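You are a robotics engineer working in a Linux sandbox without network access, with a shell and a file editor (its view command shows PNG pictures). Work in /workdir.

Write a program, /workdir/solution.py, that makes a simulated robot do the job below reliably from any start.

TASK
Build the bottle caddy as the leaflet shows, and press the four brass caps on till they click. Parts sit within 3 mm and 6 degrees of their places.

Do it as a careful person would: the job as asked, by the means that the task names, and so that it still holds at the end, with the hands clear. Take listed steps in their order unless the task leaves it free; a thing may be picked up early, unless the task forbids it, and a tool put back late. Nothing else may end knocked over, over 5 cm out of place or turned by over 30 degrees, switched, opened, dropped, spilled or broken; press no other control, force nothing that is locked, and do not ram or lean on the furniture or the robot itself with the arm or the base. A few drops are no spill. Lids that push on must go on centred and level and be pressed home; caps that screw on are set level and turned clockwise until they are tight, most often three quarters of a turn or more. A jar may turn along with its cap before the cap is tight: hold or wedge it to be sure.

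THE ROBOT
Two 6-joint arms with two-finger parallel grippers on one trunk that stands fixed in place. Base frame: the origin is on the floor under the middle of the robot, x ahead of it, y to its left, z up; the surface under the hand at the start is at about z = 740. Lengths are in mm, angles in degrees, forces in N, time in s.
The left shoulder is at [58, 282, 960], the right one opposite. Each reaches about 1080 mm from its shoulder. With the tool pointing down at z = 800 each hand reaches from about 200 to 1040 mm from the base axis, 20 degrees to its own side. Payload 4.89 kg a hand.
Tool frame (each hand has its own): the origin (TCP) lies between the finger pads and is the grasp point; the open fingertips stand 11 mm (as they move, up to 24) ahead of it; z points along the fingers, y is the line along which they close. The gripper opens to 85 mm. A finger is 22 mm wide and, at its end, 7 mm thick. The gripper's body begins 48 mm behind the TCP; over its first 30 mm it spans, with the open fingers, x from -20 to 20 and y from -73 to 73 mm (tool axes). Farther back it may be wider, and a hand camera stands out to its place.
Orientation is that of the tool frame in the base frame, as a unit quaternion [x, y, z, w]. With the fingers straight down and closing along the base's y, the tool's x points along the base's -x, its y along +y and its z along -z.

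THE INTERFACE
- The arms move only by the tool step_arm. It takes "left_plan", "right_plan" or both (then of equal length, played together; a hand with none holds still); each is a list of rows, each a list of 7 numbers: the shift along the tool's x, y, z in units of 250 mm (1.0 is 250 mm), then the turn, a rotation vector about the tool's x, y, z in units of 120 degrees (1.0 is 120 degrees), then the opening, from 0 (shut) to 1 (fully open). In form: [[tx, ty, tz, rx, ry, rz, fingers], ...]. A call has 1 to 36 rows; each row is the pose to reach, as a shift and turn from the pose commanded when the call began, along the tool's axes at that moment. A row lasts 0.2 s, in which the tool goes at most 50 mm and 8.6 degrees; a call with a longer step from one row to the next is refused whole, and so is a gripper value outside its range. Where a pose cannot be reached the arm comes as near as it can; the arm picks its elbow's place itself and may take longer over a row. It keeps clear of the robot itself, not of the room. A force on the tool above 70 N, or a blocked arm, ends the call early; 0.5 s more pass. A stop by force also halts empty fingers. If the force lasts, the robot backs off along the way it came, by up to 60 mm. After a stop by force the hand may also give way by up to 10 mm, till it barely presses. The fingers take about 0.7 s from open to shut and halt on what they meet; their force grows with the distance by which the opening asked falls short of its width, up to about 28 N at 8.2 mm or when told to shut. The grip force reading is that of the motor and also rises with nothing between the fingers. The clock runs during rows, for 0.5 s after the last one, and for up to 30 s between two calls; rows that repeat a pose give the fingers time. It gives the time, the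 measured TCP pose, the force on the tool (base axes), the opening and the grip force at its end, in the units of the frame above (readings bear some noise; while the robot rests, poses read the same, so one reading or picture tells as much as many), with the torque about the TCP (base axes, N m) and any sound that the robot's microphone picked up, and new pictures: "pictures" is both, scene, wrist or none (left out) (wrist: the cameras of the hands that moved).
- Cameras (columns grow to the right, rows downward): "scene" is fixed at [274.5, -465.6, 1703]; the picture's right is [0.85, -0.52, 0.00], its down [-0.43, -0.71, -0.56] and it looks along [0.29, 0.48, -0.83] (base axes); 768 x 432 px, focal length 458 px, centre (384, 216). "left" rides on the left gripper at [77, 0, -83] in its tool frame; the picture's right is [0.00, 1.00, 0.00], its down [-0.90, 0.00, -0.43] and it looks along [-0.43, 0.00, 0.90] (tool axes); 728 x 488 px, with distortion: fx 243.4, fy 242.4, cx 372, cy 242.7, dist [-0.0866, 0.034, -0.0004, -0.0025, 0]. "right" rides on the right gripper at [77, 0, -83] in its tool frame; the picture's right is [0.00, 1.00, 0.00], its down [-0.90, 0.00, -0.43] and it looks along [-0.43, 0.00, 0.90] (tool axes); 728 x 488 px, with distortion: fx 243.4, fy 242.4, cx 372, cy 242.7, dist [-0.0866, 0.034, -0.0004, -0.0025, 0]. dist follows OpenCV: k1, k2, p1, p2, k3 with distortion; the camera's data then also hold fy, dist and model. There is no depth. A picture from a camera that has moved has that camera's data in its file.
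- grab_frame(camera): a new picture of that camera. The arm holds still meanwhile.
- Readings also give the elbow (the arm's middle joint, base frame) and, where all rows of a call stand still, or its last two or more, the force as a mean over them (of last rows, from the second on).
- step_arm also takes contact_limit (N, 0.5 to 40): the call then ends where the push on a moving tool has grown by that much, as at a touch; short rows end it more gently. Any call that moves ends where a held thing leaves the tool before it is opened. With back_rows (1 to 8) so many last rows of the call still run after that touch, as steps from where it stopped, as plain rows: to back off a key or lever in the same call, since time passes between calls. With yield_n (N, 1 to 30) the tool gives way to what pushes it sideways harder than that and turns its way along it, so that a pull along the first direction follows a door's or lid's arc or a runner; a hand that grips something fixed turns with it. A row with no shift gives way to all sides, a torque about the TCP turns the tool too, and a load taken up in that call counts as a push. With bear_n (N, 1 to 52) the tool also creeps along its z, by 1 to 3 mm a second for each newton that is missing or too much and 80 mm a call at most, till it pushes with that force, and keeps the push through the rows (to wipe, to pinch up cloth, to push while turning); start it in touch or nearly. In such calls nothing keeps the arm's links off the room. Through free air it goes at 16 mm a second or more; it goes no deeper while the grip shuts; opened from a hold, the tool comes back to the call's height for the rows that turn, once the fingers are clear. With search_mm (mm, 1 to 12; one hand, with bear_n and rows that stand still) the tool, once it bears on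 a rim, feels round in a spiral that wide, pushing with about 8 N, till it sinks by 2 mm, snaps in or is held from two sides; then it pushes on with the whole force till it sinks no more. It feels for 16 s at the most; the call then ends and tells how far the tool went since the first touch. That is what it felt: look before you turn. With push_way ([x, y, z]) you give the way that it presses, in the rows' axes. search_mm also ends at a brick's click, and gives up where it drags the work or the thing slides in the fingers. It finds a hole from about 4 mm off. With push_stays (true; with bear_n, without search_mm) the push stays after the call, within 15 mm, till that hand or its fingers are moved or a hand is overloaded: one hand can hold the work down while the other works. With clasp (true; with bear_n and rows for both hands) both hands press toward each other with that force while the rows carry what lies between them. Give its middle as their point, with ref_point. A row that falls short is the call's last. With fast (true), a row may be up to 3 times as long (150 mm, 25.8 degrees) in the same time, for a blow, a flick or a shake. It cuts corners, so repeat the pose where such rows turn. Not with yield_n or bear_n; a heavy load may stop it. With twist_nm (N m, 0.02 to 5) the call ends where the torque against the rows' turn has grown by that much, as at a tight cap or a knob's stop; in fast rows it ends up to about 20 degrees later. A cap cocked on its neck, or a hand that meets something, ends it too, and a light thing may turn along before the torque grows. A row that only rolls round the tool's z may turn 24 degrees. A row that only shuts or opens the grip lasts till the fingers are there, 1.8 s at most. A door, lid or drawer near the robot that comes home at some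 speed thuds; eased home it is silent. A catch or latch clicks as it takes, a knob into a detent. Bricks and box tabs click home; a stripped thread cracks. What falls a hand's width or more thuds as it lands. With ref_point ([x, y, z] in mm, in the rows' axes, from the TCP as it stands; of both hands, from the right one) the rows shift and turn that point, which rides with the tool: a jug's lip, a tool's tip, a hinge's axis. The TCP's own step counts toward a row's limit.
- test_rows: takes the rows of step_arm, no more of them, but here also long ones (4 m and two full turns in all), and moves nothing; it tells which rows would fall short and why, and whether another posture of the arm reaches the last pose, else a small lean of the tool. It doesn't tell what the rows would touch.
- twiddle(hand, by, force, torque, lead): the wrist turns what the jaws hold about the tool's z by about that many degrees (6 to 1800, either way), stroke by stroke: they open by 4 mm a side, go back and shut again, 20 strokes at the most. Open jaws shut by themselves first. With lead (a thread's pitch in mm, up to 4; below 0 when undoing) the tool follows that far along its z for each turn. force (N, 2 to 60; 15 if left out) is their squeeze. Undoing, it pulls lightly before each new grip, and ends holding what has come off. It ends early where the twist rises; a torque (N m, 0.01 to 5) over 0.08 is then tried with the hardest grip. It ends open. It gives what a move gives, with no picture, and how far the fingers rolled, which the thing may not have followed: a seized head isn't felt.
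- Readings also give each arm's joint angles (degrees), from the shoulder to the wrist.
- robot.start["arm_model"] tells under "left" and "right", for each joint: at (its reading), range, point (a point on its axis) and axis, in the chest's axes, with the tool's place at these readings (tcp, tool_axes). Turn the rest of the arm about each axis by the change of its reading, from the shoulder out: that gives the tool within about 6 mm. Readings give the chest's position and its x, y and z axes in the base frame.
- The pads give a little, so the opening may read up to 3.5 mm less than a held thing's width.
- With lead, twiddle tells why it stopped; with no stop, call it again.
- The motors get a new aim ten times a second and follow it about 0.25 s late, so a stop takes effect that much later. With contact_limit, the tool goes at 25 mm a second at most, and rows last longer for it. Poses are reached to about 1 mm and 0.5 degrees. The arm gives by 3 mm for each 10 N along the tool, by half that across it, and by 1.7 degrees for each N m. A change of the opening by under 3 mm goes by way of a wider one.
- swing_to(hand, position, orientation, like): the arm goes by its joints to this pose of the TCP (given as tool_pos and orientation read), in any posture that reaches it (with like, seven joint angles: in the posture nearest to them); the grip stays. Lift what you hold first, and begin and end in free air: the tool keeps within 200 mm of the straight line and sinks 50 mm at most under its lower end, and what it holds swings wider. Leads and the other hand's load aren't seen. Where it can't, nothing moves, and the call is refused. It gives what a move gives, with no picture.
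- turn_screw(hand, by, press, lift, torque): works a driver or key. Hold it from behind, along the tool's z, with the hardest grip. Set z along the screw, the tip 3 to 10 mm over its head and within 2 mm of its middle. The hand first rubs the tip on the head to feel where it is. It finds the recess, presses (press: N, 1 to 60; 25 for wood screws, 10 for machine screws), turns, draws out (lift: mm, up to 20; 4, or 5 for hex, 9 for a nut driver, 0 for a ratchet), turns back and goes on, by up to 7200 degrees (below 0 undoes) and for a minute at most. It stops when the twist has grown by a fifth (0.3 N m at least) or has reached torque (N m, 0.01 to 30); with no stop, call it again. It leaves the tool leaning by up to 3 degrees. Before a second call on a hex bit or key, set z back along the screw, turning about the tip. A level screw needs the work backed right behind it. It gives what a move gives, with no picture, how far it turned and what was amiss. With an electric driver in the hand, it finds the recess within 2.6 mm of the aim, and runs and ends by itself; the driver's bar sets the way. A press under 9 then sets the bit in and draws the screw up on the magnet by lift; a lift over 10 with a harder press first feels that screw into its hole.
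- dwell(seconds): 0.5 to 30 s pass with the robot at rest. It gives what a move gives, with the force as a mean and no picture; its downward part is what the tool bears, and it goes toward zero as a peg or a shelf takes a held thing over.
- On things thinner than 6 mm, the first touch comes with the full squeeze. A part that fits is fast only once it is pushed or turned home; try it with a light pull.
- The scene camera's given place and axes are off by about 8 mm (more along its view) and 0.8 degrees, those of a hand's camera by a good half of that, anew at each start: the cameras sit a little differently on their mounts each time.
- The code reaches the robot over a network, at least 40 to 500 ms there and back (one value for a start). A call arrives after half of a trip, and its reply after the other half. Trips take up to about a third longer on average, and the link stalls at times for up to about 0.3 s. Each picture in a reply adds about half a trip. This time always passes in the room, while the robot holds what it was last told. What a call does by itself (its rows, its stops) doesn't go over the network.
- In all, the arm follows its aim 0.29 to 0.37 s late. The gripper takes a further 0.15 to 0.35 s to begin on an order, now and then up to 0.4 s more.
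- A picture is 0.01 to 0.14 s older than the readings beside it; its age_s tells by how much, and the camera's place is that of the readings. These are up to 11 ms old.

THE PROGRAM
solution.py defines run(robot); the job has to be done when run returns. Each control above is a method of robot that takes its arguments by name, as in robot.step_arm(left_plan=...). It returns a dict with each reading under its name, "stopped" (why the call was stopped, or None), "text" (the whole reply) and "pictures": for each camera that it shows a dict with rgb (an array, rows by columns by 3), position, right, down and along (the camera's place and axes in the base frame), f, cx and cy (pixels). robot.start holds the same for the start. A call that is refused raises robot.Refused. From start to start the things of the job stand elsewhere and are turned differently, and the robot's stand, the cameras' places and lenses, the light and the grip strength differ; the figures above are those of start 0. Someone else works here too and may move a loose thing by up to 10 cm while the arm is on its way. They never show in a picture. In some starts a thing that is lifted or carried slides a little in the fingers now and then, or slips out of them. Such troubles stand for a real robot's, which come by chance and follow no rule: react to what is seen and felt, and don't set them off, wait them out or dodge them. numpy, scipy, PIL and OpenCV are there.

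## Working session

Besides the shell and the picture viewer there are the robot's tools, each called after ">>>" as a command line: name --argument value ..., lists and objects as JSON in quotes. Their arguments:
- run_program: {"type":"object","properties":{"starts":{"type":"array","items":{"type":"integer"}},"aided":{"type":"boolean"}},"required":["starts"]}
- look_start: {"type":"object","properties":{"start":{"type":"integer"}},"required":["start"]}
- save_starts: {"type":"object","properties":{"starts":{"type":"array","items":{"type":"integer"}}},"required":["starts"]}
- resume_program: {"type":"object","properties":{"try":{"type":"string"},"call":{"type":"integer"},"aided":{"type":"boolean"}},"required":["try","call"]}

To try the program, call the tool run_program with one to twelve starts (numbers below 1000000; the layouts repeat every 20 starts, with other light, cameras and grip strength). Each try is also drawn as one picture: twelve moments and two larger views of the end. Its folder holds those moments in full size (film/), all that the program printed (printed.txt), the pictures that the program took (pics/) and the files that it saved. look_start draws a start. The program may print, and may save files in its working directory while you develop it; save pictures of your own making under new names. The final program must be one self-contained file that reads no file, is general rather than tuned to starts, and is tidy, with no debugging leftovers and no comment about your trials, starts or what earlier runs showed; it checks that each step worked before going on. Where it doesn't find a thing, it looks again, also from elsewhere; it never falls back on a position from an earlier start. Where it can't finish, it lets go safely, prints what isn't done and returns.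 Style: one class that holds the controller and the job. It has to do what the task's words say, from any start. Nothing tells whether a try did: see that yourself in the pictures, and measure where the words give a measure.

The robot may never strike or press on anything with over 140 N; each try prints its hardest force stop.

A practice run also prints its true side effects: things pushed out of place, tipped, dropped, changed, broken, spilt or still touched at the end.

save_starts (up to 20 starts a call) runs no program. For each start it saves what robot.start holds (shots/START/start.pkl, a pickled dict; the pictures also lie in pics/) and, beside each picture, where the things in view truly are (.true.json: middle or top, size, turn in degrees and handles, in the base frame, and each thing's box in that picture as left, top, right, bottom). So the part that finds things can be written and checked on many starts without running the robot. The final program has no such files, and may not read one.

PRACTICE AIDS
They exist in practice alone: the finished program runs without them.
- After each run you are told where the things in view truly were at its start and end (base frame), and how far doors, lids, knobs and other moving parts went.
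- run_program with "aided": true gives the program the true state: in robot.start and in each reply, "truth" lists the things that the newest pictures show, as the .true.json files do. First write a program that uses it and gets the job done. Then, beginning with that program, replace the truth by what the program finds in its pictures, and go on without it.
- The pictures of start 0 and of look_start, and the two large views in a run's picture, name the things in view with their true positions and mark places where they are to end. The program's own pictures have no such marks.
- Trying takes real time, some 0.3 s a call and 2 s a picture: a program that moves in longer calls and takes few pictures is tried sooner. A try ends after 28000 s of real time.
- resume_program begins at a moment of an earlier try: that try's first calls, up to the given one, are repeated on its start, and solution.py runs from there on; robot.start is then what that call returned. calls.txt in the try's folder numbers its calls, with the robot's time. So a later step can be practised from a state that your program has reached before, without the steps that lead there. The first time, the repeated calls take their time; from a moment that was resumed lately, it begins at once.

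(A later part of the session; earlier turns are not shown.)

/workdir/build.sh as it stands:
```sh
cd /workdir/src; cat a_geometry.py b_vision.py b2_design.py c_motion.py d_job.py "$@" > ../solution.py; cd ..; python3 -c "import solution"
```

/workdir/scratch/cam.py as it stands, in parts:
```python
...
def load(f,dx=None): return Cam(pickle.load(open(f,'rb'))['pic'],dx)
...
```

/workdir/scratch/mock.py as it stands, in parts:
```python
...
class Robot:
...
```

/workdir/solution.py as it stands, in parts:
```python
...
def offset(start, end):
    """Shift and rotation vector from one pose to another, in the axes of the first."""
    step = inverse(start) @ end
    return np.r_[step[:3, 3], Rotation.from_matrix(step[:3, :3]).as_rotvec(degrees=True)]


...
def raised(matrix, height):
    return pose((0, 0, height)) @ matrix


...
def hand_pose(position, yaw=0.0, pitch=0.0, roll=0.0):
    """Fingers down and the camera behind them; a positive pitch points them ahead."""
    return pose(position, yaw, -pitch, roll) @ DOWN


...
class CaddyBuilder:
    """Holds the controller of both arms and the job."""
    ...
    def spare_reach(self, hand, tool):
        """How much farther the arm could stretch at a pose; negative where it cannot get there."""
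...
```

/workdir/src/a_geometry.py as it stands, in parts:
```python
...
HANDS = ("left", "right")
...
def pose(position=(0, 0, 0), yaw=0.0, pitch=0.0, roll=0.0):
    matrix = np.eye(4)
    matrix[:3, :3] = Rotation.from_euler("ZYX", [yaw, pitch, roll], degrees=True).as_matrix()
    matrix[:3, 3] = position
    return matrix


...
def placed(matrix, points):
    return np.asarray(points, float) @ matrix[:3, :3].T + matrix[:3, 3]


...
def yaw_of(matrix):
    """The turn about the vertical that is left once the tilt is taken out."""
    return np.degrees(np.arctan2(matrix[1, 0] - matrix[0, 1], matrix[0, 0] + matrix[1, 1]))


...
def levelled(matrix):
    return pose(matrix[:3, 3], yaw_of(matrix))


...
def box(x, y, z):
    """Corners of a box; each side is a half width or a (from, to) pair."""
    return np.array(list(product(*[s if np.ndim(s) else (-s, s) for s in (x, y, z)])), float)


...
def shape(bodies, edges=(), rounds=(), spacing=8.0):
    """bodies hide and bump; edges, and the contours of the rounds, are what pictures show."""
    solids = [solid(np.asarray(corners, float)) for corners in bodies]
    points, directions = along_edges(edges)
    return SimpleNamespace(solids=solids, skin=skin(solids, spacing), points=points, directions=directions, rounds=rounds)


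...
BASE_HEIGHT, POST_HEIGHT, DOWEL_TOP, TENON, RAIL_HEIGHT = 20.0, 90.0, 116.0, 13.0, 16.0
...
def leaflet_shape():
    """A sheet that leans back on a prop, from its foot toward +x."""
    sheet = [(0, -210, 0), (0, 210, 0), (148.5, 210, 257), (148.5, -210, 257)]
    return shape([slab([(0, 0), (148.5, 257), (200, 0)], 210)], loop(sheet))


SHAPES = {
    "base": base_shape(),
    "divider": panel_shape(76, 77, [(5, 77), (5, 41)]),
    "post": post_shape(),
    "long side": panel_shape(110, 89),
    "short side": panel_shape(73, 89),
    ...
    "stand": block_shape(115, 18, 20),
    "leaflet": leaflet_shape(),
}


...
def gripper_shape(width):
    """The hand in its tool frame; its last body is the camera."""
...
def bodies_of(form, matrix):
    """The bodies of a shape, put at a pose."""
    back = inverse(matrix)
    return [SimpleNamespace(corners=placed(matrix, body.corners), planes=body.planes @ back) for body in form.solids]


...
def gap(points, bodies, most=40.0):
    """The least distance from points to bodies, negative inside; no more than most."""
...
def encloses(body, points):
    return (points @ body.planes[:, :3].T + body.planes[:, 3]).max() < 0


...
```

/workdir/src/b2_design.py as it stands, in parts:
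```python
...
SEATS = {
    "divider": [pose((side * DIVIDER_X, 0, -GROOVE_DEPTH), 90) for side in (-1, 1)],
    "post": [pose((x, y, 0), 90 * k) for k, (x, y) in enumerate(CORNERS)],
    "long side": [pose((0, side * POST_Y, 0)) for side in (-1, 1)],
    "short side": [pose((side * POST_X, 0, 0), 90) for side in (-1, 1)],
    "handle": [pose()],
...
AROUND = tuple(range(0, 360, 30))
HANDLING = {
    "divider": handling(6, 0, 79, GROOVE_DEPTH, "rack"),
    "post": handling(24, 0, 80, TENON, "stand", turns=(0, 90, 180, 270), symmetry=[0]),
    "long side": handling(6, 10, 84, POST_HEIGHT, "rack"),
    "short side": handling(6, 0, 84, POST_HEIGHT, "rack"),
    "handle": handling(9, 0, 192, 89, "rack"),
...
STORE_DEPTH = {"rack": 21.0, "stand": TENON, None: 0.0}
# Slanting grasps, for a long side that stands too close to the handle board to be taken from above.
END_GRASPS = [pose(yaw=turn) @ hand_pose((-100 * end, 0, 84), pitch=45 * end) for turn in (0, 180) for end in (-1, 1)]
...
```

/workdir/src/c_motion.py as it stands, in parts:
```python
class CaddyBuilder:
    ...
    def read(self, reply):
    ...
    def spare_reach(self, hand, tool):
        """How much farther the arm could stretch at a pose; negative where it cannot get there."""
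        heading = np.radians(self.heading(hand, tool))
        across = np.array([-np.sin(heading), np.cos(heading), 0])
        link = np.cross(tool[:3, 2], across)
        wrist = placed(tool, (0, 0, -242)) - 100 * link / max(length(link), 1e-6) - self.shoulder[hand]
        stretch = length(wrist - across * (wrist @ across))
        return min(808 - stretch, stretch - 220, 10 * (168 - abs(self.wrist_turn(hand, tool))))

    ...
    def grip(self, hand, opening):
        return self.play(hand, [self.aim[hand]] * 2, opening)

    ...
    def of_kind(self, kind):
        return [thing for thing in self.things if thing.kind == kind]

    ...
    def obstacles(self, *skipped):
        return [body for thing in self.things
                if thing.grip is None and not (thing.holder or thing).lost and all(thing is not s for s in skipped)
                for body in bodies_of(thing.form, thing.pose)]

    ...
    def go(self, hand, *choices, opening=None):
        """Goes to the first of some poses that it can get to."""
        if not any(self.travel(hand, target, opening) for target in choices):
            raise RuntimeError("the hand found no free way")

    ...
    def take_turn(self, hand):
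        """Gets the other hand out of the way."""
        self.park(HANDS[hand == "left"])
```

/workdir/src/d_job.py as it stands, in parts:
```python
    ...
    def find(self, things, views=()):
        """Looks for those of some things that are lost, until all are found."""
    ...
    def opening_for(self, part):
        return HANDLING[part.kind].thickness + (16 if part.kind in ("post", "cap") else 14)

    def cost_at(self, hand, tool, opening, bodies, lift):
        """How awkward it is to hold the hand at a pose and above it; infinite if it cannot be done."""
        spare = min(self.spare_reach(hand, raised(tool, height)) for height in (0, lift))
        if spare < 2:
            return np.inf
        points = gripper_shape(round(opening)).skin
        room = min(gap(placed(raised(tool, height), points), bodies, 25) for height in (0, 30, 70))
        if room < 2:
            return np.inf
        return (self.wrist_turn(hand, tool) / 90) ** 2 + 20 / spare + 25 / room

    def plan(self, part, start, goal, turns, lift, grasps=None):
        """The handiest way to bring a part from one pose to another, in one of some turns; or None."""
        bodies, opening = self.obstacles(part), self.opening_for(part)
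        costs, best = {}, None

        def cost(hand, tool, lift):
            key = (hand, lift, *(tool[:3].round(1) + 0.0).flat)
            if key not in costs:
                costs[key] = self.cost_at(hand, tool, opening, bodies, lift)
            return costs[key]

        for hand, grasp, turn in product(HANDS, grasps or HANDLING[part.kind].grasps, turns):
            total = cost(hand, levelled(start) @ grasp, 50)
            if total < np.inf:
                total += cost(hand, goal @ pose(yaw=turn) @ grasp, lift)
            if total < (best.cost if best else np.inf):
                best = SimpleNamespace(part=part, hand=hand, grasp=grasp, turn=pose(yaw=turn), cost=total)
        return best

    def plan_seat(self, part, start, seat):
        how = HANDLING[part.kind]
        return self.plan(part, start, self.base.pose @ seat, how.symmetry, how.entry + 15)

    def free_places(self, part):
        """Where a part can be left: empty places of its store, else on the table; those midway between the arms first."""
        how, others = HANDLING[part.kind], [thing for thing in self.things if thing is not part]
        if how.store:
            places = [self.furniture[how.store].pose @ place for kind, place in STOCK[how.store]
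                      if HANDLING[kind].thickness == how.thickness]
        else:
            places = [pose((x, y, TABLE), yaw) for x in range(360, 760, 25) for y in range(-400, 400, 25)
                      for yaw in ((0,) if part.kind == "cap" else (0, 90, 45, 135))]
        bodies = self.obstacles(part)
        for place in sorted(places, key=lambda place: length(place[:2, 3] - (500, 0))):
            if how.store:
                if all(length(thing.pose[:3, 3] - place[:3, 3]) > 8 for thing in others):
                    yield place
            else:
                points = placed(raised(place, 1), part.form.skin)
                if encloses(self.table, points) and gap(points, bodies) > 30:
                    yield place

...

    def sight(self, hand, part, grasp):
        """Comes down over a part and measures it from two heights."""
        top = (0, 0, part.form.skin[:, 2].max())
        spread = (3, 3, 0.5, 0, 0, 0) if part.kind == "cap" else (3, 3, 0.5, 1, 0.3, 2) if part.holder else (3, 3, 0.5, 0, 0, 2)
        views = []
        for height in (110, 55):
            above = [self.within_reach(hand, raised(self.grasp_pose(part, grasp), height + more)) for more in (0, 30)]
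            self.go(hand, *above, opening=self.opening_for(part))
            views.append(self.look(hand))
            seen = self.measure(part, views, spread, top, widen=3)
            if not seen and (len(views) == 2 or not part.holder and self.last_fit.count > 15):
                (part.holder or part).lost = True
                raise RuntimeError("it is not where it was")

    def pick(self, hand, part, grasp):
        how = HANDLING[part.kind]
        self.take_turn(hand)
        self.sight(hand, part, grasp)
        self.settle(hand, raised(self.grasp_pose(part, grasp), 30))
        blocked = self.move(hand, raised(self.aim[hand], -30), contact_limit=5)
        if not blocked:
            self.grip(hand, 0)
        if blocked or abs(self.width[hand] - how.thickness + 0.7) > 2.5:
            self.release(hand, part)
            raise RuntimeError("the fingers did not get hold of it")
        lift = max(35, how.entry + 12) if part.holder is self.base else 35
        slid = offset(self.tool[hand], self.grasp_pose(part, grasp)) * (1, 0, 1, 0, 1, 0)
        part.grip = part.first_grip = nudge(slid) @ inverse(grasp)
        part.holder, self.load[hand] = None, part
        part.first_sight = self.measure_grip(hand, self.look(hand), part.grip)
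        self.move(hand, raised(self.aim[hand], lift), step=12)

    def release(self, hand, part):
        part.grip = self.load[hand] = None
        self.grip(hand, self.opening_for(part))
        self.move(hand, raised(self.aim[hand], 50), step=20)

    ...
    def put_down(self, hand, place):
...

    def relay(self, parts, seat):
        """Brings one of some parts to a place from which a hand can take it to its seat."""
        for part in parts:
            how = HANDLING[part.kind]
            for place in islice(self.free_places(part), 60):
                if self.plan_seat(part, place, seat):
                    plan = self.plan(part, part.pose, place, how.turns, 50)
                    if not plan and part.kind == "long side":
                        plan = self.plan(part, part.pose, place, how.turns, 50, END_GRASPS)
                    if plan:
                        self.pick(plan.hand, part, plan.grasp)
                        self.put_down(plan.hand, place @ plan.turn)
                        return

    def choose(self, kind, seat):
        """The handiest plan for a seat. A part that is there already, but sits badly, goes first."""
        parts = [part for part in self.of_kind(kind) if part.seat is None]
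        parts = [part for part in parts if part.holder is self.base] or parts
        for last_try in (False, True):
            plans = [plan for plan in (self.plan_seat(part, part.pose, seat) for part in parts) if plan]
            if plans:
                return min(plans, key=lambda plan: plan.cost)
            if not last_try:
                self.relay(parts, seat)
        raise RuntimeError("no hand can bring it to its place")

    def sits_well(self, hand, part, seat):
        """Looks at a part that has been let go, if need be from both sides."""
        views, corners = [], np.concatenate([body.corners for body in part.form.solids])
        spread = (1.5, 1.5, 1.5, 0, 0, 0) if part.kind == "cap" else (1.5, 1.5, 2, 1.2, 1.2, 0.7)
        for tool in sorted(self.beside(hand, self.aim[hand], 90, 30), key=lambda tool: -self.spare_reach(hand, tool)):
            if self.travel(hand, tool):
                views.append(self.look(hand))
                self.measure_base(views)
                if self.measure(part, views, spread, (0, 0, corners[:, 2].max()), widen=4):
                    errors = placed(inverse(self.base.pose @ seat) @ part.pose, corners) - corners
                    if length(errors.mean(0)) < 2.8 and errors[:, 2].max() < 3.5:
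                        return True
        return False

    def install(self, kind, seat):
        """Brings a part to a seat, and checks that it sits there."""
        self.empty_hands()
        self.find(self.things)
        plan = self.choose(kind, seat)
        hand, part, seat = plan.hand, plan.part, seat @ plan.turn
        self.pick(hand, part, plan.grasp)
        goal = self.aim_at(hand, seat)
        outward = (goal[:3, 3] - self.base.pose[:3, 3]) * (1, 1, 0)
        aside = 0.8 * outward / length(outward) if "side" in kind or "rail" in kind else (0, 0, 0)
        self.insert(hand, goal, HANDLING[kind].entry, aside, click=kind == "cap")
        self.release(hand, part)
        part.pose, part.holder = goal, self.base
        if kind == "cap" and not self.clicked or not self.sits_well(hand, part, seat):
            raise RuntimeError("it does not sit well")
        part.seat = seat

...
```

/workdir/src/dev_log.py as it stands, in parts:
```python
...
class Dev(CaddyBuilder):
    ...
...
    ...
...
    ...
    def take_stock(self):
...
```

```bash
def _P(t): return pose((*t['centre'][:2],t['foot_top_z'][0]+(13 if 'post' in t['name'] else 20 if 'base' in t['name'] else 0)),t['yaw'])
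def _f(a,n=1): return '['+' '.join('%.*f'%(n,x) for x in np.ravel(a))+']'
class Dev(CaddyBuilder):
    def __init__(self, robot):
        self.metas=[]; self.tag=''; self.truth=None; self.goal=None; self.states={}; self.notes=[]
        np.set_printoptions(precision=2,suppress=True,linewidth=200)
        super().__init__(robot)
    def note(self,*a):
        print('!!',self.reply['time'],self.tag,*a)
    def look(self,hand):
        r=self.robot.grab_frame(camera=hand); self.truth=r.get('truth')
        if r.get('heard'): self.note('heard in look',r['heard'])
        return self.view_of(hand,r['pictures'][hand])
    def view_of(self,hand,picture):
        v=super().view_of(hand,picture)
        m={k:x for k,x in vars(v).items() if k!='rgb'}; m['tag']=self.tag; m['time']=self.reply['time']; m['width']=self.width[hand]; m['truth']=self.truth
        m['things']=[(t.kind,t.pose,t.grip,t.seat) for t in self.things]; m['holders']=[(t.holder and t.holder.number,t.lost) for t in self.things]
        v.index=len(self.metas); self.metas.append(m)
        print('  view',v.index,hand)
        L=self.load[hand]
        if L and self.truth:
            c=placed(L.pose,(L.form.skin.min(0)+L.form.skin.max(0))/2)
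            T=sorted((t for t in self.truth if _K(t)==L.kind),key=lambda t:length(c-t['centre']))
            if T and length(c-T[0]['centre'])<35: print('     truth of load in tool axes',_f(v.tool[:3,:3].T@(T[0]['centre']-c)),'tilt',T[0].get('tilt'),'own tilt %.1f'%tilt_of(L.pose))
        return v
    def read(self,reply):
        if reply.get('heard') and reply['heard']!='snap': self.note('heard',reply['heard'],reply['time'])
        if reply['stopped'] and 'as much as was asked' not in reply['stopped']: self.note('stopped',reply['stopped'],_f(reply['left_tool_pos']),_f(reply['right_tool_pos']),reply['left_gripper_width'],reply['right_gripper_width'])
        super().read(reply)
    def play(self,hand,poses,opening=None,**o):
        r=super().play(hand,poses,opening,**o)
        extra={k:v for k,v in self.reply.items() if not k.startswith(('left','right','chest','stopped')) and k not in('text','pictures','truth','time','stopped','arm_model')}
        rel=''
        if self.goal is not None and self.load[hand]: rel='rel '+_f(offset(self.goal,self.load[hand].pose),1)
        print('   ',hand[0],self.reply['time'],len(poses),_f(self.tool[hand][:3,3]),'yaw %.1f'%yaw_of(self.tool[hand]@DOWN),'d',_f(self.tool[hand][:3,3]-poses[-1][:3,3]),'F',_f(self.force[hand]),'T',_f(self.torque[hand],2),'w',self.width[hand],rel,('CONTACT' if r and 'as much as was asked' in r else r) or '',extra or '',o.get('contact_limit',''))
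        if r=='the pose was not reached': self.note('not reached',_f(self.tool[hand][:3,3]-poses[-1][:3,3]),_f(self.force[hand]))
        return r
    def route(self,hand,target):
        t=_time.time();r=super().route(hand,target)
        if r is None or _time.time()-t>3: print('  route',hand,_f(target[:3,3]),r and len(r),'%.1fs'%(_time.time()-t))
        return r
    def sightings(self,thing,views,area):
        r=super().sightings(thing,views,area)
        print('  sightings',thing.kind,[_f((*m[:2,3],yaw_of(m)),0) for m in r]); return r
    def survey(self,shift=(0,0)):
        if self.metas: self.note('survey',shift)
        return super().survey(shift)
    def measure(self,thing,views,spread,point=(0,0,0),**k):
        b=thing.pose;r=super().measure(thing,views,spread,point,**k); f=self.last_fit
        print('  measure',thing.kind,thing.number,'d',_f(offset(b@pose(point),f.pose@pose(point))),'n %d sup %.2f'%(f.count,f.support),_f(f.parts,2),'' if r else 'UNSEEN',
              'vs seat '+_f(offset(self.base.pose@thing.seat@pose(point),f.pose@pose(point))) if thing.seat is not None else '')
        return r
    def measure_grip(self,hand,view,grip,*a):
        f=super().measure_grip(hand,view,grip,*a)
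        print('  grip d',_f(offset(np.eye(4),f.grip@inverse(self.load[hand].grip))),'n %d sup %.2f'%(f.count,f.support),_f(f.parts,2))
        return f
    def update_grip(self,hand,view):
        b=self.load[hand].grip; super().update_grip(hand,view)
        if self.load[hand].grip is not b: self.note('SLID',_f(offset(np.eye(4),self.load[hand].grip@inverse(b))))
    def insert(self,hand,goal,*a,**k):
        self.goal=goal; print('  INSERT',self.load[hand].kind); t=self.reply['time']
        try: super().insert(hand,goal,*a,**k)
        finally: self.goal=None
        print('  INSERTED %.0f'%(self.reply['time']-t))
    def slide_in(self,hand,goal,*a):
        r=super().slide_in(hand,goal,*a)
        if not r: self.note('stuck at %.1f'%self.height_over(hand,goal))
        return r
    def relay(self,parts,seat):
        self.note('relay'); return super().relay(parts,seat)
    def calibrate_camera(self,hand):
        self.tag='cal'; r=super().calibrate_camera(hand)
        print('mount',hand,_f(offset(MOUNT,self.mount[hand]),2),'base',_f(self.base.pose[:3,3],2),yaw_of(self.base.pose)); return r
    def take_stock(self):
        self.tag='survey'; super().take_stock()
        for t in self.things: print('  thing',t.number,t.kind,_f((*t.pose[:3,3],yaw_of(t.pose))))
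    def install(self,kind,seat):
        self.tag=kind; print('== INSTALL',kind,_f(seat[:3,3],0),'t',self.reply['time'])
        self.states[self.reply['time']]=_pickle.dumps(dict(shoulder=self.shoulder,table=self.table,mount=self.mount,aim=self.aim,opening=self.opening,twists=self.twists,
            load={h:p and p.number for h,p in self.load.items()},
            things=[{**{k:v for k,v in vars(t).items() if k!='form'},'holder':t.holder and t.holder.number} for t in self.things]))
        try: return super().install(kind,seat)
        except RuntimeError as e:
            self.note('TROUBLE',e); raise
    def save(self):
        _pickle.dump(self.metas,open('metas.pkl','wb')); _pickle.dump(self.states,open('states.pkl','wb'))
        print('='*3200)
    def restore(self,blob):
        st=_pickle.loads(blob)
        for k in ('mount','aim','opening','twists','table','shoulder'): setattr(self,k,st[k])
        for t,d in zip(self.things,st['things']):
            vars(t).update(d); t.form=SHAPES[t.kind]; t.holder=None if d['holder'] is None else self.things[d['holder']]
        self.load={h:None if n is None else self.things[n] for h,n in st['load'].items()}
        self.take_stock=lambda:None
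        inst=self.install
        self.install=lambda kind,seat: any(t.kind==kind and t.seat is not None and length(t.seat[:3,3]-seat[:3,3])<2 for t in self.things) or inst(kind,seat)

def run(robot):
    if 'STATE' in globals():
        import base64,zlib
        robot.start=dict(robot.start); robot.start.update(robot.dwell(seconds=0.5)); robot.start.setdefault('arm_model',{h:{'point':[[60,s*420,0]]} for h,s in (('left',1),('right',-1))})
    c=Dev(robot)
    if 'STATE' in globals(): c.restore(zlib.decompress(base64.b64decode(STATE)))
    try: c.build(); c.finish()
    except Exception: print('!!',_tb.format_exc())
    finally: c.save()
E
rm src/dev_aided.py; sh build.sh dev_log.py
cat > scratch/mock.py <<'E'
from off import *
import solution as S,time,io,contextlib
from scipy.spatial.transform import Rotation as R
class Robot:
    class Refused(Exception): pass
    def __init__(s,n):
        s.start=pickle.load(open(f'/workdir/shots/{n}/start.pkl','rb')); s.r=dict(s.start); s.t=0; s.n=n
        s.T={}
        for h in S.HANDS:
            s.T[h]=S.pose(s.r[h+'_tool_pos']); s.T[h][:3,:3]=R.from_quat(s.r[h+'_orientation']).as_matrix()
        s.thick={'left':0,'right':0}
    def step_arm(s,pictures=None,**k):
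        for h in S.HANDS:
            if h+'_plan' in k:
                rows=np.array(k[h+'_plan']); prev=np.eye(4); assert 1<=len(rows)<=36
                for row in rows:
                    n=S.nudge(np.r_[row[:3]*250,row[3:6]*120]); d=S.offset(prev,n); prev=n
                    assert S.length(d[:3])<=50 and S.length(d[3:])<=8.6,d
                s.T[h]=s.T[h]@n; s.t+=0.2*len(rows)+0.8
                s.r[h+'_tool_pos']=s.T[h][:3,3].copy(); s.r[h+'_orientation']=R.from_matrix(s.T[h][:3,:3]).as_quat()
                s.r[h+'_gripper_width']=max(rows[-1,6]*85,s.thick[h])
        s.r['time']=round(s.t,1); s.r['stopped']=None
        return dict(s.r)
    def grab_frame(s,camera):
        C=s.T[camera]@S.MOUNT; p=dict(s.start['pictures'][camera]); p.update(right=C[:3,0],down=C[:3,1],along=C[:3,2]); s.t+=0.3
        return {'pictures':{camera:p}}
S.fit=lambda views,form,guess,spread,*a,**k: SimpleNamespace(pose=guess,parts=np.ones(4),count=100,support=1.0)
S.calibrate=lambda views,base,o: (print('NCAL',len(views)),SimpleNamespace(mount=S.MOUNT,pose=base,supports=[1]))[1]
class M(S.Dev):
    def sightings(s,thing,views,area):
        T=truth(s.robot.n); k=thing.kind; x,y,_=[t for t in T if 'handle' in t['name']][0]['centre']
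        if k=='rack': return [S.pose((x,y-111,740),90)]
        if k=='stand': return [S.pose((x,y-617,740))]
        if k=='leaflet': return [S.pose((x+245,y-532,740))]
        if k!='cap': return [S._P(t) for t in T if S._K(t)==k]
        rnd=np.random.default_rng(SEED); out=[]
        while len(out)<4:
            p=S.pose((rnd.uniform(330,760),rnd.uniform(-480,60),740))
            if S.gap(S.placed(p,thing.form.skin),s.obstacles()+[b for q in out for b in S.bodies_of(thing.form,q)],60)>25: out.append(p)
        return out
    def turn_posts(s,v):
        for p in s.of_kind('post'): p.pose=p.pose@S.pose(yaw=90)
    def pick(s,hand,part,grasp):
        s.robot.thick[hand]=S.HANDLING[part.kind].thickness; s.log.append(part.kind[0]+part.kind.split()[-1][0]+':'+hand[0]); return super().pick(hand,part,grasp)
    def insert(s,hand,goal,*a,**k):
        s.move(hand,goal@S.inverse(s.load[hand].grip)); s.clicked=True
SEED=1
if __name__=='__main__':
  for n in map(int,sys.argv[1:]):
    SEED=n; r=Robot(n%20);c=M(r);c.log=[];t=time.time();out=io.StringIO()
    with contextlib.redirect_stdout(out): c.build(); c.finish()
    txt=out.getvalue()
    L=[' '.join(l.split()[2:]) for l in txt.split('\n') if l.startswith('!!')]
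    open(f'mock{n}.txt','w').write(txt)
    print(n,'%.0fs cpu'%(time.time()-t),'sim %.0f'%r.t,len(c.metas),txt.strip().split('\n')[-1][:8],txt.count('route'),L,flush=True)
E
cd scratch; python3 mock.py 0 2>&1 | tail
```

```text
0 57s cpu sim 588 138 Not done 0 ['long side relay', 'cap relay', 'cap TROUBLE no hand can bring it to its place', 'cap relay', 'cap TROUBLE no hand can bring it to its place', 'cap relay', 'cap TROUBLE no hand can bring it to its place', 'cap relay', 'cap TROUBLE no hand can bring it to its place', 'cap relay', 'cap TROUBLE no hand can bring it to its place']
```

```bash
cd /workdir/scratch; grep -n "thing .* cap\|thing .* \(base\|stand\|leaflet\)\|INSTALL cap" mock0.txt | head -20; cat > t15.py <<'E'
from mock import *
import mock; mock.SEED=int(sys.argv[1])
r=Robot(mock.SEED%20);c=M(r);c.log=[]
with contextlib.redirect_stdout(io.StringIO()):
    c.take_stock()
for kind,seats in S.SEATS.items():
    if kind!='cap':
        for p,s in zip(c.of_kind(kind),seats): p.pose=c.base.pose@s; p.seat=s; p.holder=c.base
for p in c.of_kind('cap'):
    b=c.obstacles(p)
    print(p.pose[:3,3],[['%.0f'%c.cost_at(h,p.pose@g,36,b,50) for g in S.HANDLING['cap'].grasps] for h in S.HANDS])
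for s in S.SEATS['cap']:
    print((c.base.pose@s)[:3,3],[['%.0f'%c.cost_at(h,c.base.pose@s@g,36,b,25) for g in S.HANDLING['cap'].grasps] for h in S.HANDS])
E
python3 t15.py 0 | tr -d "',"
```

```text
63:  thing 0 leaflet [855.0 -15.0 740.0 0.0]
64:  thing 1 base [615.0 101.0 760.0 11.0]
66:  thing 3 stand [610.0 -100.0 740.0 0.0]
82:  thing 19 cap [603.9 -334.3 740.0 0.0]
83:  thing 20 cap [347.6 -471.1 740.0 0.0]
84:  thing 21 cap [680.8 -478.5 740.0 0.0]
85:  thing 22 cap [458.9 -251.7 740.0 0.0]
570:== INSTALL cap [117 80 106] t 496.1
602:== INSTALL cap [117 -80 106] t 529.3
634:== INSTALL cap [-117 80 106] t 557.3
664:== INSTALL cap [-117 -80 106] t 582.9
668:== INSTALL cap [-117 -80 106] t 582.9
672:== INSTALL cap [-117 -80 106] t 582.9
676:== INSTALL cap [-117 -80 106] t 582.9
680:== INSTALL cap [-117 -80 106] t 582.9
[ 603.89 -334.32  740.  ] [[inf inf inf inf inf inf inf inf inf inf inf inf] [1 1 2 2 3 4 inf 4 3 2 1 1]]
[ 347.62 -471.08  740.  ] [[inf inf inf inf inf inf inf inf inf inf inf inf] [inf inf inf inf inf inf inf inf inf inf inf inf]]
[ 680.82 -478.52  740.  ] [[inf inf inf inf inf inf inf inf inf inf inf inf] [1 1 2 3 3 inf 5 3 2 2 1 1]]
[ 458.88 -251.75  740.  ] [[1 2 3 4 inf 4 3 2 2 1 1 1] [1 1 2 2 3 4 inf 4 3 2 2 1]]
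[515.41   0.15 866.  ] [[7 7 8 9 10 inf 9 8 inf 7 7 7] [7 7 7 7 8 9 10 inf inf 8 7 7]]
[745.12  44.79 866.  ] [[7 7 8 8 9 inf 9 8 8 7 inf 7] [7 7 7 8 8 9 11 10 9 8 inf 7]]
[714.59 201.85 866.  ] [[7 7 inf 8 9 inf 10 9 8 7 7 7] [inf inf inf inf inf inf inf inf inf inf inf inf]]
[484.88 157.21 866.  ] [[7 7 8 8 inf inf 10 8 8 7 7 7] [7 7 7 7 inf 8 9 inf 9 8 8 7]]
```

```bash
cd /workdir; sh build.sh; cat >> solution.py <<'E'

def run(robot):
    c=CaddyBuilder(robot)
    print(robot.start['arm_model']['right']['range'], c.shoulder)
    for y in (-420,-520,-330):
      for x in (390,360,340,320,300,280):
        t=hand_pose((x,y,766)); out=[]
        for p in (raised(t,110),t):
            s=offset(c.aim['right'],p); out.append([*map(float,s[:3]/250),*map(float,s[3:]/120),0.4])
        r=robot.test_rows(right_plan=out)
        print(x,y,'%.0f'%c.spare_reach('right',t),r['text'][:150].replace('\n',' '))
E
```

```text
(no output)
```

>>> run_program --starts '[0]'

```text
start 0: the program ran to its end; ended at 5 s after 18 calls; force stops 0; side effects: none; picture: runs/008_start0/film.png
truly, at the start (base frame, mm): caddy base middle [615.0, 101.0, 750.0], turned 11.0 degrees; corner post middle [520.0, -100.0, 811.0], turned 90.0 degrees; corner post middle [580.0, -100.0, 811.0], turned 90.0 degrees; corner post middle [640.0, -100.0, 811.0], turned 90.0 degrees; corner post middle [700.0, -100.0, 811.0], turned 90.0 degrees; slotted divider middle [610.0, 295.0, 789.0], turned 0.0 degrees; short side middle [610.0, 369.0, 794.0], turned 0.0 degrees; long side middle [610.0, 443.0, 794.0], turned 0.0 degrees; slotted divider middle [610.0, 332.0, 789.0], turned 0.0 degrees; short side middle [610.0, 406.0, 794.0], turned 0.0 degrees; long side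 middle [610.0, 480.0, 794.0], turned 0.0 degrees; handle board middle [610.0, 517.0, 850.0], turned 0.0 degrees; long rail middle [625.0, -275.0, 748.0], turned 0.0 degrees; short rail middle [621.0, -164.0, 748.0], turned -1.0 degrees; long rail middle [651.0, -383.0, 748.0], turned -151.0 degrees; short rail middle [719.0, -229.0, 748.0], turned -3.0 degrees
truly, at the end (base frame, mm): caddy base middle [615.0, 101.0, 750.0], turned 11.0 degrees; corner post middle [520.0, -100.0, 811.0], turned 90.0 degrees; corner post middle [580.0, -100.0, 811.0], turned 90.0 degrees; corner post middle [640.0, -100.0, 811.0], turned 90.0 degrees; corner post middle [700.0, -100.0, 811.0], turned 90.0 degrees; slotted divider middle [610.0, 295.0, 789.0], turned 0.0 degrees; short side middle [610.0, 369.0, 794.0], turned 0.0 degrees; long side middle [610.0, 443.0, 794.0], turned 0.0 degrees; slotted divider middle [610.0, 332.0, 789.0], turned 0.0 degrees; short side middle [610.0, 406.0, 794.0], turned 0.0 degrees; long side middle [610.0, 480.0, 794.0], turned 0.0 degrees; handle board middle [610.0, 517.0, 850.0], turned 0.0 degrees; long rail middle [625.0, -275.0, 748.0], turned 0.0 degrees; short rail middle [621.0, -164.0, 748.0], turned -1.0 degrees; long rail middle [651.0, -383.0, 748.0], turned -151.0 degrees; short rail middle [719.0, -229.0, 748.0], turned -3.0 degrees
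[[-170.0, 170.0], [-95.0, 112.0], [0.0, 0.0], [2.0, 164.0], [-66.0, 273.0], [-170.0, 170.0], [-175.0, 175.0]] {'left': array([ 60.1, 420.1, 959.9]), 'right': array([  60.1, -419.9,  959.9])}
390 -420 -13 every row is in reach
360 -420 -45 every row is in reach
340 -420 -67 every row is in reach
320 -420 -88 right hand would fall short: row 2 (row 2: the arm would meet the robot's body; short by 43.0 mm and 0.0 degrees; no clear posture reaches the last po
300 -420 -110 right hand would fall short: row 2 (row 2: the arm would meet the robot's body; short by 69.0 mm and 0.0 degrees; another posture of the arm reaches t
280 -420 -131 right hand would fall short: row 2 (row 2: the arm would meet the robot's body; short by 88.0 mm and 0.0 degrees; another posture of the arm reaches t
390 -520 3 every row is in reach
360 -520 -28 every row is in reach
340 -520 -48 every row is in reach
320 -520 -68 every row is in reach
300 -520 -88 right hand would fall short: row 2 (row 2: the arm would meet the robot's body; short by 41.0 mm and 0.0 degrees; no clear posture reaches the last po
280 -520 -108 right hand would fall short: row 2 (row 2: the arm would meet the robot's body; short by 67.0 mm and 0.0 degrees; another posture of the arm reaches t
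390 -330 -0 every row is in reach
360 -330 -31 every row is in reach
340 -330 -51 every row is in reach
320 -330 -72 every row is in reach
300 -330 -92 right hand would fall short: row 2 (row 2: the arm would meet the robot's body; short by 49.0 mm and 0.0 degrees; no clear posture reaches the last po
280 -330 -112 right hand would fall short: row 2 (row 2: the arm would meet the robot's body; short by 72.0 mm and 0.0 degrees; another posture of the arm reaches t
```

```bash
cd /workdir; python3 - <<'E'
p='src/c_motion.py'; s=open(p).read()
s=s.replace("stretch - 220","stretch - 152")
open(p,'w').write(s)
p='src/b2_design.py'; s=open(p).read()
i=s.index("# Slanting grasps"); j=s.index("\nPARKED")
s=s[:i]+'''# For a long side that stands too close to the handle board, and a cap that lies too close to the shoulder.
SLANTING_GRASPS = {
    "long side": [pose(yaw=turn) @ hand_pose((-100 * end, 0, 84), pitch=45 * end) for turn in (0, 180) for end in (-1, 1)],
    "cap": [hand_pose((0, 0, 5.5), turn, -20) @ pose((0, 0, -24)) for turn in AROUND],
}
'''+s[j:]
open(p,'w').write(s)
p='src/d_job.py'; s=open(p).read()
s=s.replace('''                    if not plan and part.kind == "long side":
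                        plan = self.plan(part, part.pose, place, how.turns, 50, END_GRASPS)''','''                    if not plan and part.kind in SLANTING_GRASPS:
                        plan = self.plan(part, part.pose, place, how.turns, 50, SLANTING_GRASPS[part.kind])''')
open(p,'w').write(s)
E
sh build.sh dev_log.py; cd scratch; (python3 mock.py 0 9 13 7 > m1.txt 2>&1 &  python3 mock.py 11 16 1 3 > m2.txt 2>&1; wait); cat m1.txt m2.txt | cut -c1-300
```

```text
0 5s cpu sim 613 144 The cadd 0 ['long side relay']
9 16s cpu sim 485 114 Not done 1 ['long side relay', 'short rail relay', 'short rail TROUBLE no hand can bring it to its place', 'short rail relay', 'short rail TROUBLE no hand can bring it to its place', 'short rail relay', 'short rail TROUBLE no hand can bring it to its place', 'short rail relay',
13 22s cpu sim 499 117 Not done 6 ['long side relay', 'short rail relay', 'short rail relay', 'short rail TROUBLE no hand can bring it to its place', 'short rail relay', 'short rail TROUBLE no hand can bring it to its place', 'short rail relay', 'short rail TROUBLE no hand can bring it to its place'
7 171s cpu sim 577 138 Not done 1 ['long side relay', 'cap relay', 'cap TROUBLE no hand can bring it to its place', 'cap relay', 'cap TROUBLE no hand can bring it to its place', 'cap relay', 'cap TROUBLE no hand can bring it to its place', 'cap relay', 'cap TROUBLE no hand can bring it to its place'
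11 5s cpu sim 612 144 The cadd 1 ['long side relay']
16 7s cpu sim 628 148 The cadd 0 ['long side relay', 'cap relay']
1 196s cpu sim 586 138 Not done 1 ['long side relay', 'cap relay', 'cap TROUBLE no hand can bring it to its place', 'cap relay', 'cap TROUBLE no hand can bring it to its place', 'cap relay', 'cap TROUBLE no hand can bring it to its place', 'cap relay', 'cap TROUBLE no hand can bring it to its place'
3 6s cpu sim 627 144 The cadd 1 ['long side relay']
```

```bash
cd /workdir/scratch; cat > t15.py <<'E'
from mock import *
import mock; mock.SEED=int(sys.argv[1]); K=sys.argv[2]
r=Robot(mock.SEED%20);c=M(r);c.log=[]
with contextlib.redirect_stdout(io.StringIO()):
    c.take_stock()
for kind,seats in S.SEATS.items():
    if kind==K: break
    for p,s in zip(c.of_kind(kind),seats): p.pose=c.base.pose@s; p.seat=s; p.holder=c.base
print({k:(t.pose[:2,3].round(),round(S.yaw_of(t.pose))) for k,t in c.furniture.items()})
def info(h,t,b,lift):
    sp=min(c.spare_reach(h,S.raised(t,z)) for z in (0,lift))
    if sp<2: return 'R%d'%sp
    return '%d'%min(S.gap(S.placed(S.raised(t,z),S.gripper_shape(38).skin),b,25) for z in(0,30,70))
for p in c.of_kind(K):
    b=c.obstacles(p)
    print(p.pose[:2,3].round(),round(S.yaw_of(p.pose)),[[info(h,p.pose@g,b,50) for g in S.HANDLING[K].grasps] for h in S.HANDS])
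for s in S.SEATS[K]:
    print('seat',(c.base.pose@s)[:2,3].round(),[[info(h,c.base.pose@s@g,b,25) for g in S.HANDLING[K].grasps] for h in S.HANDS])
print([ (p[:2,3].round(),round(S.yaw_of(p))) for p in S.islice(c.free_places(c.of_kind(K)[0]),0,60,10)])
E
(python3 t15.py 9 'short rail'; python3 t15.py 13 'short rail'; python3 t15.py 7 cap;python3 t15.py 1 cap) | tr -d "'," | sed 's/array//g'
```

```text
{leaflet: (([ 805. -115.]) 0) base: (([601.  -6.]) -90) rack: (([560. 306.]) 90) stand: (([ 560. -200.]) 0)}
[ 600. -247.] 1 [[-2 -3] [-2 R-90]]
[ 615. -309.] 2 [[18 R-23] [18 R-78]]
seat [601. 111.] [[9 9] [9 9]]
seat [ 601. -123.] [[9 9] [9 9]]
[(([460.  50.]) 90) (([385.   0.]) 90) (([ 385. -100.]) 90) (([735. 200.]) 135) (([735. 250.]) 90) (([ 710. -375.]) 0)]
{leaflet: (([905.  35.]) 0) base: (([662. 155.]) -88) rack: (([660. 456.]) 90) stand: (([660. -50.]) 0)}
[811. -19.] 78 [[-4 -1] [-4 -1]]
[ 577. -400.] 18 [[R-50 R-65] [25 25]]
seat [658. 272.] [[9 R-88] [9 R-39]]
seat [666.  38.] [[9 9] [9 9]]
[(([460.  50.]) 45) (([485. 125.]) 90) (([510. 150.]) 90) (([ 560. -150.]) 0) (([ 485. -175.]) 90) (([460. 175.]) 90)]
{leaflet: (([ 855. -115.]) 0) base: (([604.   6.]) -79) rack: (([610. 306.]) 90) stand: (([ 610. -200.]) 0)}
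[459.  -8.] 0 [[-5 -6 -2 -7 -7 R-82 -7 -7 -7 -7 -7 -2] [-5 -6 -2 -7 -7 -7 -7 R-96 -7 -7 -7 -2]]
[332. -37.] 0 [[25 25 25 25 25 25 25 25 25 25 25 25] [25 25 25 25 25 25 25 R-39 25 25 25 25]]
[ 460. -330.] 0 [[25 25 25 25 R-48 25 25 25 25 25 25 25] [25 25 25 25 25 25 R-56 25 25 25 25 25]]
[ 440. -240.] 0 [[25 25 25 25 R-19 25 25 25 25 25 25 25] [25 25 25 25 25 25 R-51 25 25 25 25 25]]
seat [503. 106.] [[4 4 4 4 4 4 4 4 R-99 4 4 4] [4 4 4 4 4 4 4 4 0 4 R-96 4]]
seat [ 548. -124.] [[4 4 4 4 4 4 4 R-5 4 4 0 4] [4 4 4 4 4 4 4 4 4 R-53 0 4]]
seat [705. -94.] [[4 4 0 4 4 4 4 4 R-18 4 4 4] [4 4 0 4 4 4 4 4 4 R-68 4 4]]
seat [660. 136.] [[4 4 4 4 0 4 4 4 R-66 4 4 4] [4 4 4 4 0 4 4 4 4 4 R-44 4]]
[(([460.   0.]) 0) (([410.   0.]) 0) (([410. -75.]) 0) (([ 410. -100.]) 0) (([ 460. -150.]) 0) (([435. 175.]) 0)]
{leaflet: (([ 855. -115.]) 0) base: (([644. -30.]) -4) rack: (([610. 306.]) 90) stand: (([ 610. -200.]) 0)}
[392.  32.] 0 [[25 25 25 25 25 R-78 13 21 25 25 25 25] [25 25 25 25 25 16 13 R-20 25 25 25 25]]
[ 464. -251.] 0 [[19 25 25 22 R-11 12 19 25 25 22 11 12] [19 25 25 22 11 12 R-71 25 25 22 11 12]]
[472. -54.] 0 [[-6 -6 -8 -7 -7 R-52 -1 -7 -8 -7 -7 -6] [-6 -6 -8 -7 -7 -5 -1 R-95 -8 -7 -7 -6]]
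[ 388. -262.] 0 [[25 25 25 25 R-61 25 25 25 25 25 25 25] [25 25 25 25 25 25 R-79 25 25 25 25 25]]
seat [ 522. -102.] [[4 4 4 4 4 R-86 4 4 0 4 4 4] [4 4 4 4 4 4 4 R-67 0 4 4 4]]
seat [ 755. -118.] [[4 4 4 4 4 R-69 4 4 4 4 0 4] [4 4 4 4 4 4 4 4 4 4 0 4]]
seat [766.  42.] [[4 4 0 4 4 4 4 4 4 4 4 4] [4 4 0 4 4 4 4 R-100 4 4 4 4]]
seat [533.  58.] [[4 4 4 4 0 R-24 4 4 4 4 4 4] [4 4 4 4 0 4 4 R-41 4 4 4 4]]
[(([460.   0.]) 0) (([435.  75.]) 0) (([535. 125.]) 0) (([ 410. -125.]) 0) (([ 435. -175.]) 0) (([710. 125.]) 0)]
```

```bash
cd /workdir; python3 - <<'E'
p='src/b2_design.py'; s=open(p).read()
i=s.index("# For a long side"); j=s.index("\nPARKED")
s=s[:i]+'''# Grasps that only serve to get a part out of a tight spot.
SPARE_GRASPS = {
    "long side": [pose(yaw=turn) @ hand_pose((-100 * end, 0, 84), pitch=45 * end) for turn in (0, 180) for end in (-1, 1)],
    "long rail": [hand_pose((place, 0, 26.5), turn) for turn in (0, 180) for place in (-90, -55, 55, 90)],
    "short rail": [hand_pose((place, 0, 26.5), turn) for turn in (0, 180) for place in (-58, 0, 58)],
    "cap": [hand_pose((0, 0, 5.5), turn, -20) @ pose((0, 0, -24)) for turn in AROUND],
}
'''+s[j:]
open(p,'w').write(s)
p='src/d_job.py'; s=open(p).read()
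s=s.replace("SLANTING_GRASPS","SPARE_GRASPS")
s=s.replace("        if room < 2:\n","        if room < 0.5:\n")
i=s.index("        bodies, opening = self.obstacles(part), self.opening_for(part)\n        costs"); j=s.index("    def plan_seat")
s=s[:i]+'''        bodies, wide, narrow = self.obstacles(part), self.opening_for(part), HANDLING[part.kind].thickness + 6
        costs, best = {}, None

        def cost(hand, tool, opening, lift):
            key = (hand, opening, lift, *(tool[:3].round(1) + 0.0).flat)
            if key not in costs:
                costs[key] = self.cost_at(hand, tool, opening, bodies, lift)
            return costs[key]

        for hand, grasp, turn, opening in product(HANDS, grasps or HANDLING[part.kind].grasps, turns, (wide, narrow)):
            total = cost(hand, levelled(start) @ grasp, opening, 50) + 6 * (opening == narrow)
            if total < (best.cost if best else np.inf):
                total += cost(hand, goal @ pose(yaw=turn) @ grasp, wide, lift)
            if total < (best.cost if best else np.inf):
                best = SimpleNamespace(part=part, hand=hand, grasp=grasp, opening=opening, turn=pose(yaw=turn), cost=total)
        return best

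'''+s[j:]
s=s.replace("def sight(self, hand, part, grasp):","def sight(self, hand, part, grasp, opening):").replace("self.go(hand, *above, opening=self.opening_for(part))","self.go(hand, *above, opening=opening)")
s=s.replace('''    def pick(self, hand, part, grasp):
        how = HANDLING[part.kind]
        self.take_turn(hand)
        self.sight(hand, part, grasp)''','''    def pick(self, plan):
        hand, part, grasp, how = plan.hand, plan.part, plan.grasp, HANDLING[plan.part.kind]
        self.take_turn(hand)
        self.sight(hand, part, grasp, plan.opening)''')
s=s.replace("self.pick(plan.hand, part, plan.grasp)","self.pick(plan)").replace("self.pick(hand, part, plan.grasp)","self.pick(plan)")
s=s.replace('''            self.release(hand, part)
            raise RuntimeError("the fingers''','''            self.release(hand, plan.opening)
            raise RuntimeError("the fingers''')
s=s.replace('''    def release(self, hand, part):
        part.grip = self.load[hand] = None
        self.grip(hand, self.opening_for(part))
''','''    def release(self, hand, opening):
        if self.load[hand]:
            self.load[hand].grip = None
            self.load[hand] = None
        self.grip(hand, opening)
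''')
s=s.replace("self.release(hand, part)","self.release(hand, self.opening_for(part))")
i=s.index("    def relay("); j=s.index("    def choose(")
s=s[:i]+'''    def relay(self, parts, seat):
        """Brings one of some parts to a place from which a hand can take it to its seat."""
        for part in parts:
            how = HANDLING[part.kind]
            grasps = [each for each in (how.grasps, SPARE_GRASPS.get(part.kind))
                      if each and self.plan(part, part.pose, part.pose, [0], 50, each, pick_only=True)]
            for place in islice(self.free_places(part), 60) if grasps else ():
                if self.plan_seat(part, place, seat):
                    for plan in filter(None, (self.plan(part, part.pose, place, how.turns, 50, each) for each in grasps)):
                        self.pick(plan)
                        self.put_down(plan.hand, place @ plan.turn)
                        return

'''.replace("self.plan(part, part.pose, part.pose, [0], 50, each, pick_only=True)","self.plan(part, part.pose, raised(part.pose, 200), [0], 0, each)").replace('''            grasps = [each for each in (how.grasps, SPARE_GRASPS.get(part.kind))
                      if each and self.plan(part, part.pose, raised(part.pose, 200), [0], 0, each)]
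            for place in islice(self.free_places(part), 60) if grasps else ():
''','''            grasps = [how.grasps, SPARE_GRASPS.get(part.kind, how.grasps)]
            for place in islice(self.free_places(part), 25):
''')+s[j:]
open(p,'w').write(s)
E
sed -i 's/def pick(s,hand,part,grasp):/def pick(s,plan):\n        hand,part=plan.hand,plan.part/; s/super().pick(hand,part,grasp)/super().pick(plan)/' scratch/mock.py
sh build.sh dev_log.py; sh scratch/mockall.sh 200
```

```text
0 5s cpu sim 613 144 The cadd 0 ['long side relay']
1 154s cpu sim 586 138 Not done 1 ['long side relay', 'cap relay', 'cap TROUBLE no hand can bring it to its place', 'cap relay', 'cap TROUBLE no hand can bring it to its place', 'cap relay', 'cap TROU
2 6s cpu sim 608 144 The cadd 1 ['long side relay']
3 8s cpu sim 627 144 The cadd 1 ['long side relay']
4 6s cpu sim 633 144 The cadd 1 ['long side relay']
5 6s cpu sim 619 144 The cadd 1 ['long side relay']
6 182s cpu sim 597 138 Not done 1 ['long side relay', 'cap relay', 'cap TROUBLE no hand can bring it to its place', 'cap relay', 'cap TROUBLE no hand can bring it to its place', 'cap relay', 'cap TROU
7 11s cpu sim 627 148 The cadd 1 ['long side relay', 'cap relay']
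8 7s cpu sim 603 143 The cadd 4 ['long side relay']
9 122s cpu sim 587 138 Not done 1 ['long side relay', 'cap relay', 'cap TROUBLE no hand can bring it to its place', 'cap relay', 'cap TROUBLE no hand can bring it to its place', 'cap relay', 'cap TROU
10 130s cpu sim 588 137 Not done 6 ['long side relay', 'cap relay', 'cap TROUBLE no hand can bring it to its place', 'cap relay', 'cap TROUBLE no hand can bring it to its place', 'cap relay', 'cap TRO
11 6s cpu sim 612 144 The cadd 1 ['long side relay']
12 7s cpu sim 621 143 The cadd 4 ['long side relay']
13 7s cpu sim 632 147 The cadd 6 ['long side relay', 'short rail relay']
14 165s cpu sim 616 142 Not done 0 ['long side relay', 'cap relay', 'cap relay', 'cap TROUBLE no hand can bring it to its place', 'cap relay', 'cap TROUBLE no hand can bring it to its place', 'cap rel
15 9s cpu sim 630 144 The cadd 0 ['long side relay']
16 11s cpu sim 628 148 The cadd 0 ['long side relay', 'cap relay']
17 7s cpu sim 607 144 The cadd 1 ['long side relay']
18 9s cpu sim 607 144 The cadd 0 ['long side relay']
19 14s cpu sim 643 148 The cadd 1 ['long side relay', 'cap relay']
```

```bash
cd /workdir; python3 - <<'E'
p='src/a_geometry.py'; s=open(p).read()
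s=s.replace('''    "leaflet": leaflet_shape(),
''','''    "leaflet": leaflet_shape(),
    "finished caddy": shape([box(130, 93, (0, DOWEL_TOP + 10)), box(113, 5, (0, 200))]),
''')
open(p,'w').write(s)
p='src/d_job.py'; s=open(p).read()
i=s.index("    def plan(self"); j=s.index("    def free_places")
s=s[:i]+'''    def holds(self, part, place, grasps, bodies=None):
        """The ways to take hold of a part at a place, with the fingers well open or, in a tight spot, barely."""
        bodies = self.obstacles(part) if bodies is None else bodies
        for hand, grasp in product(HANDS, grasps):
            for opening, penalty in ((self.opening_for(part), 0), (HANDLING[part.kind].thickness + 6, 6)):
                cost = self.cost_at(hand, levelled(place) @ grasp, opening, bodies, 50) + penalty
                if cost < np.inf:
                    yield SimpleNamespace(part=part, hand=hand, grasp=grasp, opening=opening, cost=cost)

    def plan(self, holds, goal, turns, lift):
        """The handiest of some holds for bringing a part to a pose, in one of some turns; or None."""
        costs, plans = {}, []
        for hold, turn in product(holds, turns):
            tool = goal @ pose(yaw=turn) @ hold.grasp
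            key = (hold.hand, *(tool[:3].round(1) + 0.0).flat)
            if key not in costs:
                costs[key] = self.cost_at(hold.hand, tool, self.opening_for(hold.part), self.obstacles(hold.part), lift)
            if costs[key] < np.inf:
                plans.append(SimpleNamespace(**{**vars(hold), "cost": hold.cost + costs[key], "turn": pose(yaw=turn)}))
        return min(plans, key=lambda plan: plan.cost, default=None)

    def plan_seat(self, part, place, seat):
        how = HANDLING[part.kind]
        return self.plan(self.holds(part, place, how.grasps), self.base.pose @ seat, how.symmetry, how.entry + 15)

    def walled_in(self, part, place):
        """Whether the finished caddy would keep both hands from a part at a place on the table."""
        bodies = bodies_of(SHAPES["finished caddy"], self.base.pose)
        bodies += [body for thing in self.furniture.values() for body in bodies_of(thing.form, thing.pose)]
        return all(hold.cost > 12 for hold in self.holds(part, place, HANDLING[part.kind].grasps, bodies))

'''+s[j:]
s=s.replace("if encloses(self.table, points) and gap(points, bodies) > 30:","if encloses(self.table, points) and gap(points, bodies) > 30 and not self.walled_in(part, place):")
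i=s.index("    def relay("); j=s.index("    def choose(")
s=s[:i]+'''    def relay(self, part, seat=None):
        """Moves a part to a free place; with a seat, to one from which a hand can take it there."""
        how = HANDLING[part.kind]
        choices = [list(self.holds(part, part.pose, grasps)) for grasps in (how.grasps, SPARE_GRASPS.get(part.kind, ()))]
        for place in islice(self.free_places(part), 40) if any(choices) else ():
            if seat is None or self.plan_seat(part, place, seat):
                for plan in filter(None, (self.plan(holds, place, how.turns, 50) for holds in choices)):
                    self.pick(plan)
                    self.put_down(plan.hand, place @ plan.turn)
                    return True
        return False

    def make_room(self):
        """Moves parts away from the base while they can still be got at."""
        for part in self.things:
            if part.kind in SEATS and part.holder is None and self.walled_in(part, part.pose):
                self.relay(part)

'''+s[j:]
s=s.replace('''            if not last_try:
                self.relay(parts, seat)
''','''            if last_try or not any(self.relay(part, seat) for part in parts):
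                raise RuntimeError("no hand can bring it to its place")
''').replace('''        raise RuntimeError("no hand can bring it to its place")

    def sits''','''
    def sits''').replace('''                raise RuntimeError("no hand can bring it to its place")
        
''','X')
s=s.replace('''        self.find(self.things)
        plan =''','''        self.find(self.things)
        self.make_room()
        plan =''')
open(p,'w').write(s)
p='src/dev_log.py'; s=open(p).read()
s=s.replace('''    def relay(self,parts,seat):
        self.note('relay'); return super().relay(parts,seat)''','''    def relay(self,part,seat=None):
        self.note('relay',part.kind,'early' if seat is None else ''); return super().relay(part,seat)''')
open(p,'w').write(s)
E
grep -n -A12 "def choose" src/d_job.py; sh build.sh dev_log.py; sh scratch/mockall.sh 200
```

```text
399:    def choose(self, kind, seat):
400-        """The handiest plan for a seat. A part that is there already, but sits badly, goes first."""
401-        parts = [part for part in self.of_kind(kind) if part.seat is None]
402-        parts = [part for part in parts if part.holder is self.base] or parts
403-        for last_try in (False, True):
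404-            plans = [plan for plan in (self.plan_seat(part, part.pose, seat) for part in parts) if plan]
405-            if plans:
406-                return min(plans, key=lambda plan: plan.cost)
407-            if last_try or not any(self.relay(part, seat) for part in parts):
408-                raise RuntimeError("no hand can bring it to its place")
409-
410-    def sits_well(self, hand, part, seat):
411-        """Looks at a part that has been let go, if need be from both sides."""
0 6s cpu sim 613 144 The cadd 0 ['long side relay long side']
1 10s cpu sim 631 148 The cadd 0 ['divider relay cap early', 'long side relay long side']
2 7s cpu sim 608 144 The cadd 1 ['long side relay long side']
3 10s cpu sim 627 144 The cadd 1 ['long side relay long side']
4 8s cpu sim 633 144 The cadd 1 ['long side relay long side']
5 8s cpu sim 619 144 The cadd 1 ['long side relay long side']
6 16s cpu sim 649 148 The cadd 1 ['divider relay cap early', 'long side relay long side']
7 12s cpu sim 630 148 The cadd 1 ['divider relay cap early', 'long side relay long side']
8 9s cpu sim 603 143 The cadd 4 ['long side relay long side']
9 12s cpu sim 660 152 The cadd 1 ['divider relay short rail early', 'divider relay cap early', 'divider relay short rail early', 'post relay short rail early', 'post relay short rail early', 'long sid
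10 10s cpu sim 629 147 The cadd 6 ['divider relay cap early', 'long side relay long side']
11 8s cpu sim 612 144 The cadd 1 ['long side relay long side']
12 9s cpu sim 621 143 The cadd 4 ['long side relay long side']
13 9s cpu sim 636 147 The cadd 6 ['divider relay short rail early', 'long side relay long side']
14 14s cpu sim 641 152 The cadd 0 ['divider relay cap early', 'divider relay cap early', 'long side relay long side']
15 10s cpu sim 630 144 The cadd 0 ['long side relay long side']
16 13s cpu sim 631 148 The cadd 0 ['divider relay cap early', 'long side relay long side']
17 8s cpu sim 607 144 The cadd 1 ['long side relay long side']
18 9s cpu sim 607 144 The cadd 0 ['long side relay long side']
19 11s cpu sim 632 148 The cadd 1 ['divider relay cap early', 'long side relay long side']
```

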